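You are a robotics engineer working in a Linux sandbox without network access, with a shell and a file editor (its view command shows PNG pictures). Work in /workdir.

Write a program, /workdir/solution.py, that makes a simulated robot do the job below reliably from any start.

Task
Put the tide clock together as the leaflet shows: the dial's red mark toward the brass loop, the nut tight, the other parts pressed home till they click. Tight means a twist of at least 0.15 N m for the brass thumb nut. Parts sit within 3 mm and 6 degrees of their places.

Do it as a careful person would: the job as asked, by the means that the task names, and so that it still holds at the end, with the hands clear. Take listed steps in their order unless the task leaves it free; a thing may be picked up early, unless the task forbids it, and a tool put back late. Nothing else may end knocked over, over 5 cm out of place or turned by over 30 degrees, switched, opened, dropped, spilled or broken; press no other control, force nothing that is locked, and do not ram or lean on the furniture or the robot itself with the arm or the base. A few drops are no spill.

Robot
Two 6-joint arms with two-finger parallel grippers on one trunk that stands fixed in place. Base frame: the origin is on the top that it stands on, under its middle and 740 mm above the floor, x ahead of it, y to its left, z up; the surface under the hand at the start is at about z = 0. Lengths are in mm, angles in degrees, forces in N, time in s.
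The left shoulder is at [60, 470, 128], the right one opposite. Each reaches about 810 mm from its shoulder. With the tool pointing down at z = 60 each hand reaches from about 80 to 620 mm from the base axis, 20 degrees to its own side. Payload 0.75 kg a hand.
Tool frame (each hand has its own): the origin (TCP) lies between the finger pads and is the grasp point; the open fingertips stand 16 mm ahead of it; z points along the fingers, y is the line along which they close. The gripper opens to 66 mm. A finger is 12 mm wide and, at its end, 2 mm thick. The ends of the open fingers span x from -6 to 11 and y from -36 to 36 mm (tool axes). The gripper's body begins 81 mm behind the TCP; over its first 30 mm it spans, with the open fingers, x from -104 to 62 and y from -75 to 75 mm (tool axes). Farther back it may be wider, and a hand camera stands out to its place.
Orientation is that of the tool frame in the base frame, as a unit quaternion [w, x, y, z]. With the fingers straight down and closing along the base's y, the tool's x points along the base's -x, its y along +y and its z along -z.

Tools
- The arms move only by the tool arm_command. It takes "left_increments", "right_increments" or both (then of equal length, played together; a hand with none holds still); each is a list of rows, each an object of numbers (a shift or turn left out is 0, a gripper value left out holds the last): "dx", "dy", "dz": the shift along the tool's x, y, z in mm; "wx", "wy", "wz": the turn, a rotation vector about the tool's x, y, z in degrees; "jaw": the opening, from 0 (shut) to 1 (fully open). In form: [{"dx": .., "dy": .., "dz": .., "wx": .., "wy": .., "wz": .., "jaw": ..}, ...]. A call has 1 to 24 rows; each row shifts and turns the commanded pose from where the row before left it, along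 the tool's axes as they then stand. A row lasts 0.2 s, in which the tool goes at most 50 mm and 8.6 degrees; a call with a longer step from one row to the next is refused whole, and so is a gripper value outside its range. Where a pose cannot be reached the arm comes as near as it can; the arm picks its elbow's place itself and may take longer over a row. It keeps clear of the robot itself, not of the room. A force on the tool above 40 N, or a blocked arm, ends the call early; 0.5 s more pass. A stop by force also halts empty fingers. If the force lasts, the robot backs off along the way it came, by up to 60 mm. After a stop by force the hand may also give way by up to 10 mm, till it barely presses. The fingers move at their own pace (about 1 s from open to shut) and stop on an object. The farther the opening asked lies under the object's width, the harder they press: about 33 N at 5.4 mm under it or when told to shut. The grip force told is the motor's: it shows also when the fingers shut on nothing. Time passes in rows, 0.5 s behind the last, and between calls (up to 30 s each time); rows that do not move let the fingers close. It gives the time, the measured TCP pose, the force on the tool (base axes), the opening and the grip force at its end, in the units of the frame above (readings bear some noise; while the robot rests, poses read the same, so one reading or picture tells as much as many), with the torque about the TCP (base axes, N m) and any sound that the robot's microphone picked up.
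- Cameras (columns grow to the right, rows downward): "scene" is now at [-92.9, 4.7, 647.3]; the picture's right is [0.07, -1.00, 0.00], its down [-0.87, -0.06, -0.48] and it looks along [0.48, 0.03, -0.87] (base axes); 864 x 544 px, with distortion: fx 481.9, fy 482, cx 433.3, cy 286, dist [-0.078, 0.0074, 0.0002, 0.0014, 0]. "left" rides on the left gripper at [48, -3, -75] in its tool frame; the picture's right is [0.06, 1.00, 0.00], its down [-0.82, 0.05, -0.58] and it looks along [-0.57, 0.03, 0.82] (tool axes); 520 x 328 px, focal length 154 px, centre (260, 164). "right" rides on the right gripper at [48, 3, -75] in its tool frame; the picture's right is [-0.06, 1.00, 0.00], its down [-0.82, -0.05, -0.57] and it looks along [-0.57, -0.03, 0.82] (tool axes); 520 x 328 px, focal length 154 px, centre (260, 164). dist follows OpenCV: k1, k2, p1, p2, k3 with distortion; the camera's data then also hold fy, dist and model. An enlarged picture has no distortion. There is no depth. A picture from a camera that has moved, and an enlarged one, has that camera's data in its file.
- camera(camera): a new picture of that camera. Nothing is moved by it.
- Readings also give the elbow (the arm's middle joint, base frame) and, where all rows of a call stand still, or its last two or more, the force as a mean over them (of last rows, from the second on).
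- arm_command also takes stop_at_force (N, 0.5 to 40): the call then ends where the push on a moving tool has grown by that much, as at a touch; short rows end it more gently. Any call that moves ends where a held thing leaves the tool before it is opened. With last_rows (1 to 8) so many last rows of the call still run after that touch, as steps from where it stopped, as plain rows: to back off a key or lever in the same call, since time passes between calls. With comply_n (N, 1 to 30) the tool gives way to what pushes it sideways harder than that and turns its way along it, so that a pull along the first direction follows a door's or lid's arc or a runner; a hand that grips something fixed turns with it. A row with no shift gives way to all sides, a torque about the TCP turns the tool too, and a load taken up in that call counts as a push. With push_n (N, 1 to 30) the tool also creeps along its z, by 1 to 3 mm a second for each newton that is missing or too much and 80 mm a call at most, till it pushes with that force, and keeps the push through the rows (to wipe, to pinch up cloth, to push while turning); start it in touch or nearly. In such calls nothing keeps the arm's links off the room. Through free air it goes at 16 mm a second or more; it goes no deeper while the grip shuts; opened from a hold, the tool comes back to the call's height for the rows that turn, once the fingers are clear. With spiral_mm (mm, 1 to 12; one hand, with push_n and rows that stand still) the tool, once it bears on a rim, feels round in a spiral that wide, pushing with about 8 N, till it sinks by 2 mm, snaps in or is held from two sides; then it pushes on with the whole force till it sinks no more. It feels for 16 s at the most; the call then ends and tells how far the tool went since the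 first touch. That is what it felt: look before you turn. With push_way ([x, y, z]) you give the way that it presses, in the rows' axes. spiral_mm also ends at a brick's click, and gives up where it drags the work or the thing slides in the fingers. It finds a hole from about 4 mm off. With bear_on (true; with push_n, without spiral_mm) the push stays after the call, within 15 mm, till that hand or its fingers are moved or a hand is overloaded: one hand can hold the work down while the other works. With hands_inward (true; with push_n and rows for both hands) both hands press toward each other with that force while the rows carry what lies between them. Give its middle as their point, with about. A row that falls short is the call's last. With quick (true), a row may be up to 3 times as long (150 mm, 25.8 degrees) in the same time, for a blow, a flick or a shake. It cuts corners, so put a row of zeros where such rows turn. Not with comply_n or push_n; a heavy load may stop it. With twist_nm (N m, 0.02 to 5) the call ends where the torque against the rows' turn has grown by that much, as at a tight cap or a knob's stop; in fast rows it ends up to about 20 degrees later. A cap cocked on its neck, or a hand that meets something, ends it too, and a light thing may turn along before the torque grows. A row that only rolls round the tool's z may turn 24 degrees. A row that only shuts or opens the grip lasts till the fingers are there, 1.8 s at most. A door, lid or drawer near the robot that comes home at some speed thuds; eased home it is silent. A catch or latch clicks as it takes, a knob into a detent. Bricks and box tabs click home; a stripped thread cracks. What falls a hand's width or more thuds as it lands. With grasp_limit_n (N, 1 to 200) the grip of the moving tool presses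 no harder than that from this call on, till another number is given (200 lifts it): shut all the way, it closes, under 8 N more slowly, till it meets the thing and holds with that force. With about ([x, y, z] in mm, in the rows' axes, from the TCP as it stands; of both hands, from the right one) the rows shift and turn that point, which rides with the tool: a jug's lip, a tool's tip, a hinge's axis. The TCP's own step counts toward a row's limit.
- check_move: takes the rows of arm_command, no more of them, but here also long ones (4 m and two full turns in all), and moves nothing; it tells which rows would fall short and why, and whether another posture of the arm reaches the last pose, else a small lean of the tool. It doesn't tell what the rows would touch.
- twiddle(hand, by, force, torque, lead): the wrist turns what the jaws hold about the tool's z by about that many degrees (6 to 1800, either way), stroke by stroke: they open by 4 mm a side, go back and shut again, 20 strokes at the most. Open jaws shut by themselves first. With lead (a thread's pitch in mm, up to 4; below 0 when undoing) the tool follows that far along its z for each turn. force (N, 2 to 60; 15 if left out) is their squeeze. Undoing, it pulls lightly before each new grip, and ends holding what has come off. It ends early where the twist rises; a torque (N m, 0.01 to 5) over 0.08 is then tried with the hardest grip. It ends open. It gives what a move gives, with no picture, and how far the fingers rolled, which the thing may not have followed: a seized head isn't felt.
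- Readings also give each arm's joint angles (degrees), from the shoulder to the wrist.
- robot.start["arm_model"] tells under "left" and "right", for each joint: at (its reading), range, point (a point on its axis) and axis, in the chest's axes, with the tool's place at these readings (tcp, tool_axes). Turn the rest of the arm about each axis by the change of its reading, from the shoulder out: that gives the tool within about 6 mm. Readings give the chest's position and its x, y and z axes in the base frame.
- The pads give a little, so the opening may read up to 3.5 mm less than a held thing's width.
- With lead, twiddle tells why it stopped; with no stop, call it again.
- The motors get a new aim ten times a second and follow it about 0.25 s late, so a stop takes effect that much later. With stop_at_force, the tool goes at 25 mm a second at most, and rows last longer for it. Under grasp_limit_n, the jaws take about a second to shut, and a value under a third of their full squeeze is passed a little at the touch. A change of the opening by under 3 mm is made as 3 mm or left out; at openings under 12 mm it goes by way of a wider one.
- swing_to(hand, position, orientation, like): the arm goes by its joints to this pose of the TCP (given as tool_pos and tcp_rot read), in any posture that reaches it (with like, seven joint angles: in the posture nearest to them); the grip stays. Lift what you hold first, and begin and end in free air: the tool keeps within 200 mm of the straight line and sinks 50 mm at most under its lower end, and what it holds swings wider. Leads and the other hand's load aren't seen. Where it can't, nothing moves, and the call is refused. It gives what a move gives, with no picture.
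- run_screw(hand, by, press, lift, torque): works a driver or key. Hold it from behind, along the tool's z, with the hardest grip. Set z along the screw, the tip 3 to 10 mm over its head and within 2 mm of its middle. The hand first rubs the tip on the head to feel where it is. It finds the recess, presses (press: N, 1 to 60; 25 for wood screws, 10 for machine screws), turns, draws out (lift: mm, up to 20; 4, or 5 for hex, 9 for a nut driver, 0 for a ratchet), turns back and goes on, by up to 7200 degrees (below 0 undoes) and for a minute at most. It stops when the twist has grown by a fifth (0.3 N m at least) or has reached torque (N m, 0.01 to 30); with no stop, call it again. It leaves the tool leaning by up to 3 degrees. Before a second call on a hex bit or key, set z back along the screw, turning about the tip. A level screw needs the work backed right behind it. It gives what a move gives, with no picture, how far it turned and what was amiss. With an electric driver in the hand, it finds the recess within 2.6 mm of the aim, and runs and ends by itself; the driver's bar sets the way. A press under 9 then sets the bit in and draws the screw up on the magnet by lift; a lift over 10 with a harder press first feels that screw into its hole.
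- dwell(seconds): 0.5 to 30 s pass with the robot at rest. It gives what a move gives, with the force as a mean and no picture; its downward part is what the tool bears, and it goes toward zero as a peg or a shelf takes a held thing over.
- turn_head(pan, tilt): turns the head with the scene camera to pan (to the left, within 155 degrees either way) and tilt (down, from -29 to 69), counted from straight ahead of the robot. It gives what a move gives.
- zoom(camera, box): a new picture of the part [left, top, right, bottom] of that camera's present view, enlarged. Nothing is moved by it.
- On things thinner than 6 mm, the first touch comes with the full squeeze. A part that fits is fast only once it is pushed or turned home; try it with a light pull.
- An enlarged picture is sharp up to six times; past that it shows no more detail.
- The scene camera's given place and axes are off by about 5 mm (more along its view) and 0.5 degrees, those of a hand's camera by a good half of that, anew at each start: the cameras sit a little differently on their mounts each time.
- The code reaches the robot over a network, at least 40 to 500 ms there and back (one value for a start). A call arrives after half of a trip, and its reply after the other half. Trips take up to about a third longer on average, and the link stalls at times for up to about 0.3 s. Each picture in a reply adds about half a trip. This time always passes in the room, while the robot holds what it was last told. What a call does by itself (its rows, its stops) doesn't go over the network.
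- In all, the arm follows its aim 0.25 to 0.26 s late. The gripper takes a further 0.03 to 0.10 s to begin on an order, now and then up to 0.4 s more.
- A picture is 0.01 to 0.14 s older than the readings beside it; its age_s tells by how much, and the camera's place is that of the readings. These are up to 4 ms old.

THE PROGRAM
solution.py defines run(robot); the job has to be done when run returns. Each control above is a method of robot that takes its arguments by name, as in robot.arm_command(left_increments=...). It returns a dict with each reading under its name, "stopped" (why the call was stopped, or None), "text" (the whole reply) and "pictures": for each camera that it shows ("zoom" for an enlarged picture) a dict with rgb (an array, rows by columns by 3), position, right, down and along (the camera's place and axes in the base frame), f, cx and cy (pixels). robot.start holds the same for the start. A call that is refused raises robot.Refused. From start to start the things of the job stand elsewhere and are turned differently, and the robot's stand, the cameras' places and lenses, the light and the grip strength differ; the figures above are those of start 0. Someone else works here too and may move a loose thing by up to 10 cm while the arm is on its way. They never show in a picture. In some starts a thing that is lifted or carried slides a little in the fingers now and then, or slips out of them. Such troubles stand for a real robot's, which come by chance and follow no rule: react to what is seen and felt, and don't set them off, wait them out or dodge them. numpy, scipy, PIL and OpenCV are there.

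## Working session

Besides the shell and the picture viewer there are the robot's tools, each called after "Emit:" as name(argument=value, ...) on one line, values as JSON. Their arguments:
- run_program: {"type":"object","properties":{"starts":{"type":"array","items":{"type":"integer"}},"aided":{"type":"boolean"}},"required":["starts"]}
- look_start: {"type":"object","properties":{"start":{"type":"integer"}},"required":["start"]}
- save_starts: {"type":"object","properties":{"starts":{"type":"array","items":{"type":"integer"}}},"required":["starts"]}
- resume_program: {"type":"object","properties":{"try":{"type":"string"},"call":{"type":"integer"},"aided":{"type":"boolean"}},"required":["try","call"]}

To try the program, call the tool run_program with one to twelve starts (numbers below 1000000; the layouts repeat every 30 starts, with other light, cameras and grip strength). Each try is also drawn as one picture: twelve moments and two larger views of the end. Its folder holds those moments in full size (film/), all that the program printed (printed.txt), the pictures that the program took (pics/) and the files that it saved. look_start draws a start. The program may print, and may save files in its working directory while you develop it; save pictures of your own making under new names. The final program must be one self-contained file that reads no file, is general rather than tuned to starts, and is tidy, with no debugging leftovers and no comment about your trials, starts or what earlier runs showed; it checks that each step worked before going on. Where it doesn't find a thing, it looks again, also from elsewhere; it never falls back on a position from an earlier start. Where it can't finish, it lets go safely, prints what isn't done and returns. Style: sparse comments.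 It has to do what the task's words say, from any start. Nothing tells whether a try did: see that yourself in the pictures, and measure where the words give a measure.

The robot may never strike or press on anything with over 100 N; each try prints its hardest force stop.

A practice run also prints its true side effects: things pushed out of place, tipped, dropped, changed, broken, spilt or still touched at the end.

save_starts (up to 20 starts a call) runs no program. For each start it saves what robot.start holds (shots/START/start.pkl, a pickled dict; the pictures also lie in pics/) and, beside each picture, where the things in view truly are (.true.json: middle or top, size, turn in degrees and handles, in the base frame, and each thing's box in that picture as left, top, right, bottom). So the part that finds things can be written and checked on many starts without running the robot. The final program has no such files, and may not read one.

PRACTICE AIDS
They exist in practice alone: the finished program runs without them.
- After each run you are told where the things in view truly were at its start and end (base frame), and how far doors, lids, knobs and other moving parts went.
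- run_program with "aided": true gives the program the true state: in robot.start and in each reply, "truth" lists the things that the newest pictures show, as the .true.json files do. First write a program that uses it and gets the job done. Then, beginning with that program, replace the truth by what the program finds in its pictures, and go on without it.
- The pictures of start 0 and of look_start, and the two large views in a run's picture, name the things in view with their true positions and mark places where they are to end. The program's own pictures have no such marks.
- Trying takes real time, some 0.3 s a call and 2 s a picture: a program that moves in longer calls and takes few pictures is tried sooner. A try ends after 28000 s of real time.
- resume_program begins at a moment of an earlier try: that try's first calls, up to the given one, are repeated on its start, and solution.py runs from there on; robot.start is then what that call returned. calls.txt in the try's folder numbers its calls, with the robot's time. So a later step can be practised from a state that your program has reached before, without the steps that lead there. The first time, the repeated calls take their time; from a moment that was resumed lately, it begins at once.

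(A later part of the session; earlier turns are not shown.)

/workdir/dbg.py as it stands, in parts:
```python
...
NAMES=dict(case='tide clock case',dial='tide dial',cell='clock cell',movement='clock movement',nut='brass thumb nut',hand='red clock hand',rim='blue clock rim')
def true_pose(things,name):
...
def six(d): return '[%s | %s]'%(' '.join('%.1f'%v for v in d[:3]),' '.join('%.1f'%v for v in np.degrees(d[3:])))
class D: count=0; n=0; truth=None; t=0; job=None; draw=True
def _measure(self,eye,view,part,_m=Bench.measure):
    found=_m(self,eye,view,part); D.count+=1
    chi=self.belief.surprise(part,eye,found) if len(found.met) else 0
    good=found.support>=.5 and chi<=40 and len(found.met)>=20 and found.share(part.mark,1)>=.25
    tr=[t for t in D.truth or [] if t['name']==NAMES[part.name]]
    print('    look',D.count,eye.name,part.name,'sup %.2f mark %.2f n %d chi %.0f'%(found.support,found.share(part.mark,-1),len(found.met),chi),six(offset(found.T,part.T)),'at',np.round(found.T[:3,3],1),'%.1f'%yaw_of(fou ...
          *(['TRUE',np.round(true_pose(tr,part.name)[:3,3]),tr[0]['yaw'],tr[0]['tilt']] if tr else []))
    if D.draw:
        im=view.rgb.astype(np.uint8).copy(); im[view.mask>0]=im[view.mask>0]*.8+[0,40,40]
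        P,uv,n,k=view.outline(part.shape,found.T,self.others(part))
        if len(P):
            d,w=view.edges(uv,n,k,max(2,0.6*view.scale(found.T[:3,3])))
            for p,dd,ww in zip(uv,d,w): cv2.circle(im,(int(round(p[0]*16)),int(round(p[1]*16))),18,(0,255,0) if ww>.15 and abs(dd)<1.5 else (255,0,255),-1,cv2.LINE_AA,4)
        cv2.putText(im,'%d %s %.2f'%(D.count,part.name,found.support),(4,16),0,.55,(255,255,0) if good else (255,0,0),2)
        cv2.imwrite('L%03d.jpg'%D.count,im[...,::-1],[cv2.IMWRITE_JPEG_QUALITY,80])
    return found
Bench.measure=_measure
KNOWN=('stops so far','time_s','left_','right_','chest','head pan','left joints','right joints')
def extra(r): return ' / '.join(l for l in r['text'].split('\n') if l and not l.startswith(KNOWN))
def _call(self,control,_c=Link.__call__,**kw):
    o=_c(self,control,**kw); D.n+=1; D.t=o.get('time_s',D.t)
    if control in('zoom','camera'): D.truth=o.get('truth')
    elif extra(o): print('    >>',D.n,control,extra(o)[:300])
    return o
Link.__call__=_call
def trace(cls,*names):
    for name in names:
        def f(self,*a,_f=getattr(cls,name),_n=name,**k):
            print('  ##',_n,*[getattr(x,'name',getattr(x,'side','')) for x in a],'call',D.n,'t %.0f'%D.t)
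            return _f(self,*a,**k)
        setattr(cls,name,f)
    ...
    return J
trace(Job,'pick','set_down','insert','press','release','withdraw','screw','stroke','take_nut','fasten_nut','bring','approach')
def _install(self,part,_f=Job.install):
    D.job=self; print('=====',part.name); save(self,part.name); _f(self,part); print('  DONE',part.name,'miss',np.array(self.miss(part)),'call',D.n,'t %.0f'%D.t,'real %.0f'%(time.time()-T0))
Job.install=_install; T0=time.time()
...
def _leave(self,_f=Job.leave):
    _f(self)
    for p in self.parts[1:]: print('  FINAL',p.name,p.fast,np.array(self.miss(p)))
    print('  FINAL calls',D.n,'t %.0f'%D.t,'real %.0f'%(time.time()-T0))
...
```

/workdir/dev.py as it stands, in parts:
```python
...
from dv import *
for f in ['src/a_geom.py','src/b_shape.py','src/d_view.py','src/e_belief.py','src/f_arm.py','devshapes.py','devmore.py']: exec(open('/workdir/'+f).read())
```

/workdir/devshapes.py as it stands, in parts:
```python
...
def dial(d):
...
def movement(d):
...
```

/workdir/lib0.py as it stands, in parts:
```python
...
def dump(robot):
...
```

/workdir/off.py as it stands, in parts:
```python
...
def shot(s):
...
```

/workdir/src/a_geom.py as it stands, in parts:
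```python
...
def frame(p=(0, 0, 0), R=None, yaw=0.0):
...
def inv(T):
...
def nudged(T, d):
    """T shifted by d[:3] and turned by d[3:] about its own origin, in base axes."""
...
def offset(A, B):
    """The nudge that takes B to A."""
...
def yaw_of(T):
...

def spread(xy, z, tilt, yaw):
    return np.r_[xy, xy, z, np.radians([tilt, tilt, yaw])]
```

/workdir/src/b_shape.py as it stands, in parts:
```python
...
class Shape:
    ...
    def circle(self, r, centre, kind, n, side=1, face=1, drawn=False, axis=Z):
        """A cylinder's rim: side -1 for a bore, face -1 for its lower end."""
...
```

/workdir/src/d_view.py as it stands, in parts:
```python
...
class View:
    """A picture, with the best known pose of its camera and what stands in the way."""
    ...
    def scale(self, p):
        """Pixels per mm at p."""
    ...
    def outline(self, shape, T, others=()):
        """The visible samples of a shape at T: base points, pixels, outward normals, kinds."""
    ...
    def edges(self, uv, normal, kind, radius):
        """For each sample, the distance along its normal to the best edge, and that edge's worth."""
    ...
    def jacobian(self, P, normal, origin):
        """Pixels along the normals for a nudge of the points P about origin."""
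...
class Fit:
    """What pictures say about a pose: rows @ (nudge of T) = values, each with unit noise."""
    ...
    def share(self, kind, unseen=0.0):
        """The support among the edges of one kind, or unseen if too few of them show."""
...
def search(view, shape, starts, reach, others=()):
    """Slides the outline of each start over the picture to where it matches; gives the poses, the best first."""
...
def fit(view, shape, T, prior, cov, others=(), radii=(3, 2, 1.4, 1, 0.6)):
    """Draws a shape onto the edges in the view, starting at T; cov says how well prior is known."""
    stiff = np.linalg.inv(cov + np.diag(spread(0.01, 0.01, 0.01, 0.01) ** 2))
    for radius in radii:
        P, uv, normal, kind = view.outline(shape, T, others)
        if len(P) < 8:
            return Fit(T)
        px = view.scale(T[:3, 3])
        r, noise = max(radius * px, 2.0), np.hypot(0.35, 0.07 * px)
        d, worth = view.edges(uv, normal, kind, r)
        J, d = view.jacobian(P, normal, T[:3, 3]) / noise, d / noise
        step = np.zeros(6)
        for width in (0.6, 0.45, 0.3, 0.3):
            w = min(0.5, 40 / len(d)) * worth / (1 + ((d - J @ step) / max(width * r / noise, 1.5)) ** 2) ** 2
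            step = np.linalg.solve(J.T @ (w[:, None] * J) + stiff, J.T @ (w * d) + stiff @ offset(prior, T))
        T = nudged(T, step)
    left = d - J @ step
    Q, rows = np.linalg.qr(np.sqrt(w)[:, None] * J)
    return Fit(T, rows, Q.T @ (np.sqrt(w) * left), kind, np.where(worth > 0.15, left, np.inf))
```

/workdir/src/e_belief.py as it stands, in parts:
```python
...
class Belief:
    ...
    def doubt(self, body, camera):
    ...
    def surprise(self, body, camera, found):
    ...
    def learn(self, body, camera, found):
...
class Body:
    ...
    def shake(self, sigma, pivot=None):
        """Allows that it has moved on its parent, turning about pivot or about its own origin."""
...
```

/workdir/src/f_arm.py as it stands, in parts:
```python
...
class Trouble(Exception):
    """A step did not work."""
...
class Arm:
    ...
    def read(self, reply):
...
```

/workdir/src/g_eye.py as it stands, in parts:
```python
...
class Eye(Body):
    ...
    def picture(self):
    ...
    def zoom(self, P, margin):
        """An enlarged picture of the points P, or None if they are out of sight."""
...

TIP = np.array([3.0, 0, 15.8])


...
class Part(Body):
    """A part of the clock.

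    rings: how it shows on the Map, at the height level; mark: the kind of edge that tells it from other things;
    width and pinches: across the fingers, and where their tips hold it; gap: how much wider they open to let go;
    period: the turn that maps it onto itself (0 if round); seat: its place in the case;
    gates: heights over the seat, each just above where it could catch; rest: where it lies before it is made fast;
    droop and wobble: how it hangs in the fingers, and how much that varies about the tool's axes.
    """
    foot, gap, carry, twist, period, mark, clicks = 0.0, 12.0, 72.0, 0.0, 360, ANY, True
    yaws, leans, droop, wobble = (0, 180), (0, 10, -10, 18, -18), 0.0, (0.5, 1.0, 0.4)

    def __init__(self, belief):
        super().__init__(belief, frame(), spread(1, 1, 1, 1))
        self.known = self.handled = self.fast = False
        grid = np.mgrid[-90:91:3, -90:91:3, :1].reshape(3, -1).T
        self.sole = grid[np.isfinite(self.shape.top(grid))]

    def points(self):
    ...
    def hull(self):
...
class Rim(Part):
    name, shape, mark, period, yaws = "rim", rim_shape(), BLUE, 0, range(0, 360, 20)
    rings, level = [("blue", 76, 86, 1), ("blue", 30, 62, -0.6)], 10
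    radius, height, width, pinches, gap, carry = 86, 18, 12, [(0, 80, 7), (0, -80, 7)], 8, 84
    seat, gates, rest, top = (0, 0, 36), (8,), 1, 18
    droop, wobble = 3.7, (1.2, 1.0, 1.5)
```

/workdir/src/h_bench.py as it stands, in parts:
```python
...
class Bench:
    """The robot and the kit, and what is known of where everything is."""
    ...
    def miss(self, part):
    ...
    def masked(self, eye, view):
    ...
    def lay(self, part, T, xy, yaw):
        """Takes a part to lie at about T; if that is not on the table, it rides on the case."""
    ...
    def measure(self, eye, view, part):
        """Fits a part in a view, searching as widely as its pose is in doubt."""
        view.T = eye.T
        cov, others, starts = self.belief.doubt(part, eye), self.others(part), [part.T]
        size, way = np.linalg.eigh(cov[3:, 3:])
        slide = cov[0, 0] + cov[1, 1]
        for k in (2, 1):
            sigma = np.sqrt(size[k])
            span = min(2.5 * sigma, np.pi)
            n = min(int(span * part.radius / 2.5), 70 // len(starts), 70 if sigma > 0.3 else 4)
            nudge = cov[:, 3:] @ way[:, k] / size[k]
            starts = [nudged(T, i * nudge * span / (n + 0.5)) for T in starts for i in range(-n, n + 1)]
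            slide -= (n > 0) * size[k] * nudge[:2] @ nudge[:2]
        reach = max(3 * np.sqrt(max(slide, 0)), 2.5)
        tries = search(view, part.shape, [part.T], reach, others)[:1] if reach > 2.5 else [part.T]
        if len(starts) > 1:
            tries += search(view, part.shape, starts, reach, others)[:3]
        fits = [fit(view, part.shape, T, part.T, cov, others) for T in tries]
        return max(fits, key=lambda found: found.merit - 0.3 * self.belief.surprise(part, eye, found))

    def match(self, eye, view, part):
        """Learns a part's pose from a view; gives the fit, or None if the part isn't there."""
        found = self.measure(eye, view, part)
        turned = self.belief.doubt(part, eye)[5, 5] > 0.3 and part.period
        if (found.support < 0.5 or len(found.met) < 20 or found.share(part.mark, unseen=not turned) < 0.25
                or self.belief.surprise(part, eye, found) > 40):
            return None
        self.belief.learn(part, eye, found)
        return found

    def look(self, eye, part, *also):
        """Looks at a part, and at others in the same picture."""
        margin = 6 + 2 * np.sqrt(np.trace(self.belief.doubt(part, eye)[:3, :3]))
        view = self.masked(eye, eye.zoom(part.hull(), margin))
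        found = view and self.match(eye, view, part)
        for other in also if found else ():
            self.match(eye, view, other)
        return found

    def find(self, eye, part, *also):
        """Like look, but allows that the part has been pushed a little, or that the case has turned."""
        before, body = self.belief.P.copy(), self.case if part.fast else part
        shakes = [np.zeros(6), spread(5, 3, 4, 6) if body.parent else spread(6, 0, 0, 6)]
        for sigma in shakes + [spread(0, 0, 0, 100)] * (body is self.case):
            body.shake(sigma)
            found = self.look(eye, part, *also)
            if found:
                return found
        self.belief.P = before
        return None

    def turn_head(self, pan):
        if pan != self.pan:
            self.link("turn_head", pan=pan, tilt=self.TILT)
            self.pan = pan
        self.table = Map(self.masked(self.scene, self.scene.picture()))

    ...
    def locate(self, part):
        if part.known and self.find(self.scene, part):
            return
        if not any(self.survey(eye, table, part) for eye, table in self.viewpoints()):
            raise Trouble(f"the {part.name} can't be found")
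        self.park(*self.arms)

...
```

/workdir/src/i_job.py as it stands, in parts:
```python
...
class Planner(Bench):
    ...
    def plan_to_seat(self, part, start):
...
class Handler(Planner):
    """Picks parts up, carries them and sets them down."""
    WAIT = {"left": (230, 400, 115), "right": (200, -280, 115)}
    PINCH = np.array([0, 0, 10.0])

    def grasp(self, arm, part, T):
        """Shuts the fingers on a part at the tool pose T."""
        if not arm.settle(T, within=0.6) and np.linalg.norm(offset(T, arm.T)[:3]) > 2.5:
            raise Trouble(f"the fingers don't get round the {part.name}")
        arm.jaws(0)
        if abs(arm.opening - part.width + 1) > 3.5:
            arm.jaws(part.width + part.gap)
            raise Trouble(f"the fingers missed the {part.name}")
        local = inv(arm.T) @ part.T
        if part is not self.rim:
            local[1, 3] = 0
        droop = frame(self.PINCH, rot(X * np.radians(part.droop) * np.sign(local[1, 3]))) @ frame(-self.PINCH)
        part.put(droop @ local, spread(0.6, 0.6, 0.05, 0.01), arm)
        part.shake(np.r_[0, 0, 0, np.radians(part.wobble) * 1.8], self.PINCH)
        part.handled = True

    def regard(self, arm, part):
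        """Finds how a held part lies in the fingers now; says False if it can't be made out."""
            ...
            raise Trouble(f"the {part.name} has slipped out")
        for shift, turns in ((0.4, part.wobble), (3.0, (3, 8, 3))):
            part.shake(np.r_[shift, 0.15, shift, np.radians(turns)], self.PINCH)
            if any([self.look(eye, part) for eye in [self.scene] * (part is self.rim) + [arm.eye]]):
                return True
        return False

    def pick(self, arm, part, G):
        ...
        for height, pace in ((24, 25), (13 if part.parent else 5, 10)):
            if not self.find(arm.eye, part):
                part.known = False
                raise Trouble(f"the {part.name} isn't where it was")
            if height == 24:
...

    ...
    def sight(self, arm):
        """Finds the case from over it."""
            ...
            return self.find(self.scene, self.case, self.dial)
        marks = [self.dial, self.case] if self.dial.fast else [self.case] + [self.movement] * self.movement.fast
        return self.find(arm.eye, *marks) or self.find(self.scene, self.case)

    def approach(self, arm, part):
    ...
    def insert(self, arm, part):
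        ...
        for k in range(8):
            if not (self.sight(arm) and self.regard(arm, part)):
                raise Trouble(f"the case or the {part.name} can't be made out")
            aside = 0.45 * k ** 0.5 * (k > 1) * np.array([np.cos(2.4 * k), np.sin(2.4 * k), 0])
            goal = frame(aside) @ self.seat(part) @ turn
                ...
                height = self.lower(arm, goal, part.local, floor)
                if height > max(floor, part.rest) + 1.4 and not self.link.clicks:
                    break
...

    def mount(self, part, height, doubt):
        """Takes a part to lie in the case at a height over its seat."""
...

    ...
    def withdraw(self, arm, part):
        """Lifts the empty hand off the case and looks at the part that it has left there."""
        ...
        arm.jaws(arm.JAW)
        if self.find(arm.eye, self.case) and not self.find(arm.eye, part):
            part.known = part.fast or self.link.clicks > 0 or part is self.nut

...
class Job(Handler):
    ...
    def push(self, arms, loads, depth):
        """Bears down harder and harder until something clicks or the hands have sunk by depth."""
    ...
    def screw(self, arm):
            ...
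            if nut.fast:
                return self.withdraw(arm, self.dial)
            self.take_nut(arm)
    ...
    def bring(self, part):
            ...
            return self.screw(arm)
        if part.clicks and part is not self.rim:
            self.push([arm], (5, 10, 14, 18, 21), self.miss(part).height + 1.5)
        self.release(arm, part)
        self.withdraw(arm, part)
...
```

```bash
cd /workdir && python3 - <<'EOF'
def sub(p, a, b, cnt=1):
    s=open(p).read(); assert s.count(a)>=1, (p,a); open(p,'w').write(s.replace(a,b) if cnt==0 else s.replace(a,b,cnt))
# fit with a free swelling of the outline
sub('src/d_view.py','''    """Draws a shape onto the edges in the view, starting at T; cov says how well prior is known."""
    stiff = np.linalg.inv(cov + np.diag(spread(0.01, 0.01, 0.01, 0.01) ** 2))
''','''    """Draws a shape onto the edges in the view, starting at T; cov says how well prior is known.

    The first unknown is how far blur has swollen the outline, the other six are the nudge.
    """
    stiff = np.eye(7)
    stiff[1:, 1:] = np.linalg.inv(cov + np.diag(spread(0.01, 0.01, 0.01, 0.01) ** 2))
''')
sub('src/d_view.py','''        J, d = view.jacobian(P, normal, T[:3, 3]) / noise, d / noise
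        step = np.zeros(6)
''','''        J, d = np.c_[np.ones(len(P)), view.jacobian(P, normal, T[:3, 3]) / noise], d / noise
        step = np.zeros(7)
''')
sub('src/d_view.py','''stiff @ offset(prior, T))
        T = nudged(T, step)
    left = d - J @ step
    Q, rows = np.linalg.qr(np.sqrt(w)[:, None] * J)
    return Fit(T, rows, Q.T @ (np.sqrt(w) * left), kind, np.where(worth > 0.15, left, np.inf))
''','''stiff @ np.r_[0, offset(prior, T)])
        T = nudged(T, step[1:])
    left = d - J @ step
    Q, R = np.linalg.qr(np.vstack([np.sqrt(w)[:, None] * J, stiff[0]]))
    values = Q.T @ np.r_[np.sqrt(w) * left, -step[0]]
    return Fit(T, R[1:, 1:], values[1:], kind, np.where(worth > 0.15, left, np.inf))
''')
sub('src/h_bench.py','''        tries = search(view, part.shape, [part.T], reach, others)[:1] if reach > 2.5 else [part.T]
        if len(starts) > 1:
            tries += search(view, part.shape, starts, reach, others)[:3]
        fits = [fit(view, part.shape, T, part.T, cov, others) for T in tries]
        return max(fits, key=lambda found: found.merit - 0.3 * self.belief.surprise(part, eye, found))

    def match(self, eye, view, part):
        """Learns a part's pose from a view; gives the fit, or None if the part isn't there."""
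        found = self.measure(eye, view, part)
        turned = self.belief.doubt(part, eye)[5, 5] > 0.3 and part.period
        if (found.support < 0.5 or len(found.met) < 20 or found.share(part.mark, unseen=not turned) < 0.25
                or self.belief.surprise(part, eye, found) > 40):
            return None
        self.belief.learn(part, eye, found)
        return found

    def look(self, eye, part, *also):
        """Looks at a part, and at others in the same picture."""
        margin = 6 + 2 * np.sqrt(np.trace(self.belief.doubt(part, eye)[:3, :3]))
        view = self.masked(eye, eye.zoom(part.hull(), margin))
        found = view and self.match(eye, view, part)
''','''        tries = search(view, part.shape, [part.T], reach, others)[:1] if reach > 2.5 else [part.T]
        if len(starts) > 1:
            tries += search(view, part.shape, starts, reach, others)[:3]
        if cov[2, 2] > 2 and eye.arm:
            tries += [nudged(part.T, cov[2] * k / np.sqrt(cov[2, 2])) for k in (-2, -1.3, -0.6, 0.6, 1.3)]
        fits = [fit(view, part.shape, T, part.T, cov, others) for T in tries]
        for found in fits:
            found.merit -= 0.3 * self.belief.surprise(part, eye, found)
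        return max(fits, key=lambda found: found.merit)

    def match(self, eye, view, part, slips=()):
        """Learns a part's pose from a view, if need be with one of the slips; gives the fit, or None."""
        before, options = self.belief.P, []
        for slip in (np.zeros(6), *slips):
            self.belief.P = before.copy()
            part.shake(slip, PINCH)
            found = self.measure(eye, view, part)
            options.append((found.merit - 2 * slip.any() - np.count_nonzero(slip), self.belief.P, found))
            if options[0][2].support > 0.88:
                break
        _, self.belief.P, found = max(options, key=lambda option: option[0])
        turned = self.belief.doubt(part, eye)[5, 5] > 0.3 and part.period
        if (found.support < 0.5 or len(found.met) < 20 or found.share(part.mark, unseen=not turned) < 0.25
                or self.belief.surprise(part, eye, found) > 40):
            self.belief.P = before
            return None
        self.belief.learn(part, eye, found)
        return found

    def look(self, eye, part, *also, slips=()):
        """Looks at a part, and at others in the same picture."""
        margin = (10 if slips else 6) + 2 * np.sqrt(np.trace(self.belief.doubt(part, eye)[:3, :3]))
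        view = self.masked(eye, eye.zoom(part.hull(), margin))
        found = view and self.match(eye, view, part, slips)
''')
sub('src/h_bench.py','''    def turn_head(self, pan):''','''    def find_case(self, eye):
        """Finds the case, by the dial once that is on."""
        if self.dial.fast:
            return self.find(eye, self.dial, self.case)
        return self.find(eye, self.case, *[self.movement] * self.movement.fast)

    def turn_head(self, pan):''')
sub('src/h_bench.py','''        if part.known and self.find(self.scene, part):
            return
''','''        if part.known and (self.find_case(self.scene) if part is self.case else self.find(self.scene, part)):
            return
''')
sub('src/h_bench.py','''            if not self.find(arm.eye, part):
                part.known = False
''','''            if not (self.find_case(arm.eye) if part is self.case else self.find(arm.eye, part)):
                part.known = False
''')
sub('src/g_eye.py','''TIP = np.array([3.0, 0, 15.8])
''','''TIP, PINCH = np.array([3.0, 0, 15.8]), np.array([0, 0, 10.0])
''')
sub('src/g_eye.py','''    droop and wobble: how it hangs in the fingers, and how much that varies about the tool's axes.''','''    droop and wobble: how it hangs in the fingers, and how much that varies along and about the tool's axes.''')
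sub('src/g_eye.py','''    yaws, leans, droop, wobble = (0, 180), (0, 10, -10, 18, -18), 0.0, (0.5, 1.0, 0.4)''','''    yaws, leans, droop, wobble, slack = (0, 180), (0, 10, -10, 18, -18), 0.0, sigmas(0.3, 0.1, 0.3, 0.5, 1, 0.5), 1.4''')
sub('src/g_eye.py','''    droop, wobble = 3.7, (1.2, 1.0, 1.5)''','''    droop, wobble, slack = 3.7, sigmas(0.4, 0.15, 1.2, 1.5, 1.2, 1.5), 2.8''')
sub('src/a_geom.py','''def spread(xy, z, tilt, yaw):
    return np.r_[xy, xy, z, np.radians([tilt, tilt, yaw])]
''','''def sigmas(x=0.0, y=0.0, z=0.0, rx=0.0, ry=0.0, rz=0.0):
    return np.r_[x, y, z, np.radians([rx, ry, rz])]


def spread(xy, z, tilt, yaw):
    return sigmas(xy, xy, z, tilt, tilt, yaw)
''')
p='src/i_job.py'
sub(p,'''    PINCH = np.array([0, 0, 10.0])
''','''    SLIPS = (sigmas(z=4), sigmas(x=4), sigmas(rx=5), sigmas(ry=8), sigmas(rz=7), sigmas(3, 0, 3, 3, 6, 5))
''')
sub(p,'self.PINCH','PINCH',0)
sub(p,'''        part.put(droop @ local, spread(0.6, 0.6, 0.05, 0.01), arm)
        part.shake(np.r_[0, 0, 0, np.radians(part.wobble) * 1.8], PINCH)
''','''        part.put(droop @ local, sigmas(0.4, 0.4, 0.2), arm)
        part.shake(1.5 * part.wobble, PINCH)
''')
sub(p,'''        for shift, turns in ((0.4, part.wobble), (3.0, (3, 8, 3))):
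            part.shake(np.r_[shift, 0.15, shift, np.radians(turns)], PINCH)
            if any([self.look(eye, part) for eye in [self.scene] * (part is self.rim) + [arm.eye]]):
                return True
        return False
''','''        part.shake(part.wobble, PINCH)
        eyes = [self.scene] * (part is self.rim) + [arm.eye]
        return any([self.look(eye, part, slips=self.SLIPS) for eye in eyes])
''')
sub(p,'''        marks = [self.dial, self.case] if self.dial.fast else [self.case] + [self.movement] * self.movement.fast
        return self.find(arm.eye, *marks) or self.find(self.scene, self.case)
''','''        return self.find_case(arm.eye) or self.find_case(self.scene)

    def review(self, arm, part):
        if not (self.sight(arm) and self.regard(arm, part)):
            raise Trouble(f"the case or the {part.name} can't be made out")
''')
sub(p,'''            if not (self.sight(arm) and self.regard(arm, part)):
                raise Trouble(f"the case or the {part.name} can't be made out")
            aside =''','''            self.review(arm, part)
            aside =''')
sub(p,'part.rest) + 1.4 and not','part.rest) + part.slack and not')
sub(p,'''    def mount(self, part, height, doubt):''','''    def align(self, arm, part):
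        """Turns a part on the spindle until it points to the loop."""
        for _ in range(4):
            self.review(arm, part)
            yaw = self.miss(part).yaw
            if abs(yaw) < 1.5:
                break
            arm.step(nudged(part.T, sigmas(rz=-yaw)), part.local)

    def mount(self, part, height, doubt):''')
sub(p,'''        if self.find(arm.eye, self.case) and not self.find(arm.eye, part):''','''        if self.find_case(arm.eye) and not self.find(arm.eye, part):''')
sub(p,'''        if part.clicks and part is not self.rim:
            self.push([arm], (5, 10, 14, 18, 21), self.miss(part).height + 1.5)
''','''        if isinstance(part, Pointer) and not self.link.clicks:
            self.align(arm, part)
        if part.clicks and part is not self.rim:
            self.push([arm], (5, 10, 14, 18, 21), max(self.miss(part).height, 1) + 2)
''')
sub(p,'''                return self.withdraw(arm, self.dial)''','''                return self.withdraw(arm, self.case)''')
sub(p,'''part.known = part.fast or self.link.clicks > 0 or part is self.nut''','''part.known = self.link.clicks > 0 or part in (self.case, self.nut)''')
sub('src/g_eye.py','''    gates: heights over the seat, each just above where it could catch; rest: where it lies before it is made fast;''','''    gates: heights over the seat, each just above where it could catch;
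    rest: where it lies before it is made fast, and slack: how much higher it may seem to lie;''')
# debugging: record every match
s=open('dbg.py').read()
a=s.index('def _measure'); b=s.index('KNOWN=')
s=s[:a]+'''REC=[]
def _measure(self,eye,view,part,_m=Bench.measure):
    D.last=found=_m(self,eye,view,part); found.off=offset(found.T,part.T); found.chi=self.belief.surprise(part,eye,found) if len(found.met) else 0
    D.opts.append(found)
    if not D.inmatch: report(self,eye,view,part,found,found.support>.6,'probe')
    return found
def _match(self,eye,view,part,slips=(),_m=Bench.match):
    D.opts=[]; D.inmatch=True
    rec=dict(call=D.pic,eye=eye.name,camT=eye.T,tool=eye.arm.T if eye.arm else None,holder=part.parent.T if isinstance(part.parent,Arm) else None,mask=cv2.imencode('.png',view.mask)[1],part=part.name,closed=self.dial.fast,T=part.T,cov=self.belief.doubt(part,eye),
             others=[(o.name,o.T) for o in self.parts if o is not part and o.known],slips=bool(slips),truth=[t for t in D.truth or [] if t['name']==NAMES[part.name]])
    got=_m(self,eye,view,part,slips); D.inmatch=False
    found=got or max(D.opts,key=lambda f:f.merit)
    report(self,eye,view,part,found,bool(got),'slip%d'%D.opts.index(found) if D.opts.index(found) else '')
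    rec.update(n=D.count,found=found.T,support=found.support,good=bool(got)); REC.append(rec)
    return got
def report(self,eye,view,part,found,good,note):
    D.count+=1
    tr=[t for t in D.truth or [] if t['name']==NAMES[part.name]]
    print('    look',D.count,eye.name,part.name,'sup %.2f mark %.2f n %d chi %.0f'%(found.support,found.share(part.mark,-1),len(found.met),found.chi),six(found.off),'at',np.round(found.T[:3,3],1),'%.1f'%yaw_of(found.T),note,'' if good else 'BAD',
          *(['TRUE',np.round(true_pose(tr,part.name)[:3,3]),tr[0]['yaw'],tr[0]['tilt']] if tr else []))
    if D.draw:
        im=view.rgb.astype(np.uint8).copy(); im[view.mask>0]=im[view.mask>0]*.8+[0,40,40]
        P,uv,n,k=view.outline(part.shape,found.T,self.others(part))
        if len(P):
            d,w=view.edges(uv,n,k,max(2,0.6*view.scale(found.T[:3,3])))
            for p,dd,ww in zip(uv,d,w): cv2.circle(im,(int(round(p[0]*16)),int(round(p[1]*16))),18,(0,255,0) if ww>.15 and abs(dd)<1.5 else (255,0,255),-1,cv2.LINE_AA,4)
        cv2.putText(im,'%d %s %.2f'%(D.count,part.name,found.support),(4,16),0,.55,(255,255,0) if good else (255,0,0),2)
        cv2.imwrite('L%03d.jpg'%D.count,im[...,::-1],[cv2.IMWRITE_JPEG_QUALITY,80])
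Bench.measure=_measure; Bench.match=_match
'''+s[b:]
s=s.replace("class D: count=0;","class D: opts=[]; inmatch=False; pic=0; count=0;")
s=s.replace("    if control in('zoom','camera'): D.truth=o.get('truth')\n    elif extra(o)","    if control in('zoom','camera'): D.truth=o.get('truth'); D.pic=D.n\n    if (control not in('zoom','camera') or 'heard' in o['text']) and extra(o)")
s=s.replace("D.job=self; print('=====',part.name);","D.job=self; pickle.dump(REC,open('rec.pkl','wb')); print('=====',part.name);")
s=s.replace("    _f(self)\n    for p in","    _f(self); pickle.dump(REC,open('rec.pkl','wb'))\n    for p in")
s=s.replace("'bring','approach')","'bring','approach','align')")
open('dbg.py','w').write(s)
EOF
python3 build.py dbg.py; cat > x.py <<'EOF'
from off import *
import time
D.draw=False
# smoke test of match on a start picture
st,t=shot(4)
class R: start=st; Refused=Exception
J=Job(R()); v=J.masked(J.scene,View(st['pictures']['scene'],J.scene.T))
for p in J.parts:
    T=true_pose(t,p.name); J.lay(p,frame((*T[:2,3],p.foot),yaw=yaw_of(T)),3,3); t0=time.time(); J.match(J.scene,v,p,J.SLIPS); print(time.time()-t0)
print(J.plan_to_seat.__name__)
EOF
python3 x.py
```

```text
    look 1 scene case sup 0.96 mark 1.00 n 397 chi 1 [0.4 -4.6 4.1 | -0.1 -0.2 -0.3] at [328.9 141.3   4.1] -105.3  
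0.38414812088012695
    look 2 scene cell sup 0.94 mark 1.00 n 82 chi 3 [-0.5 0.0 -0.4 | -0.1 -0.0 0.7] at [275.5 358.    6.6] -87.3  
0.0913548469543457
    look 3 scene movement sup 0.99 mark 0.96 n 106 chi 0 [-0.0 0.7 0.2 | 0.0 0.0 0.1] at [350.  347.7   0.2] 108.1  
0.12221479415893555
    look 4 scene dial sup 0.72 mark 1.00 n 226 chi 2 [0.1 1.0 -0.4 | -0.0 -0.0 -0.1] at [261.1 506.   -0.4] -48.1  
2.5487053394317627
    look 5 scene nut sup 0.92 mark 0.92 n 104 chi 4 [-1.2 0.1 -0.4 | -0.0 -0.0 -0.0] at [109.8 271.1  -0.4] 174.0  
0.03567838668823242
    look 6 scene hand sup 0.99 mark 0.99 n 96 chi 2 [-0.7 -1.6 -0.3 | 0.0 -0.0 -0.0] at [121.9  48.8  -0.3] 166.0  
0.1192936897277832
    look 7 scene rim sup 0.98 mark 0.98 n 180 chi 1 [-0.3 -1.5 0.5 | -0.0 -0.0 -0.0] at [ 342.7 -117.5    0.5] 89.0  
0.04672670364379883
plan_to_seat
```

```bash
cd /workdir && ls && wc -l src/*.py dbg.py
```

```text
build.py
dbg.py
dev.py
devmore.py
devshapes.py
dim.pkl
dv.py
e1.py
fits0.pkl
fits1.pkl
fits2.pkl
h9.py
kin.py
lib0.py
mont.py
obs9.pkl
off.py
old
pics
plot.py
runs
s.sh
s2.sh
shots
solution.py
src
start0
tune.py
v
x.py
   77 src/a_geom.py
  103 src/b_shape.py
  126 src/c_parts.py
  163 src/d_view.py
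   68 src/d_wmap.py
   83 src/e_belief.py
  251 src/f_arm.py
  172 src/g_eye.py
  238 src/h_bench.py
  449 src/i_job.py
   97 dbg.py
 1827 total
```

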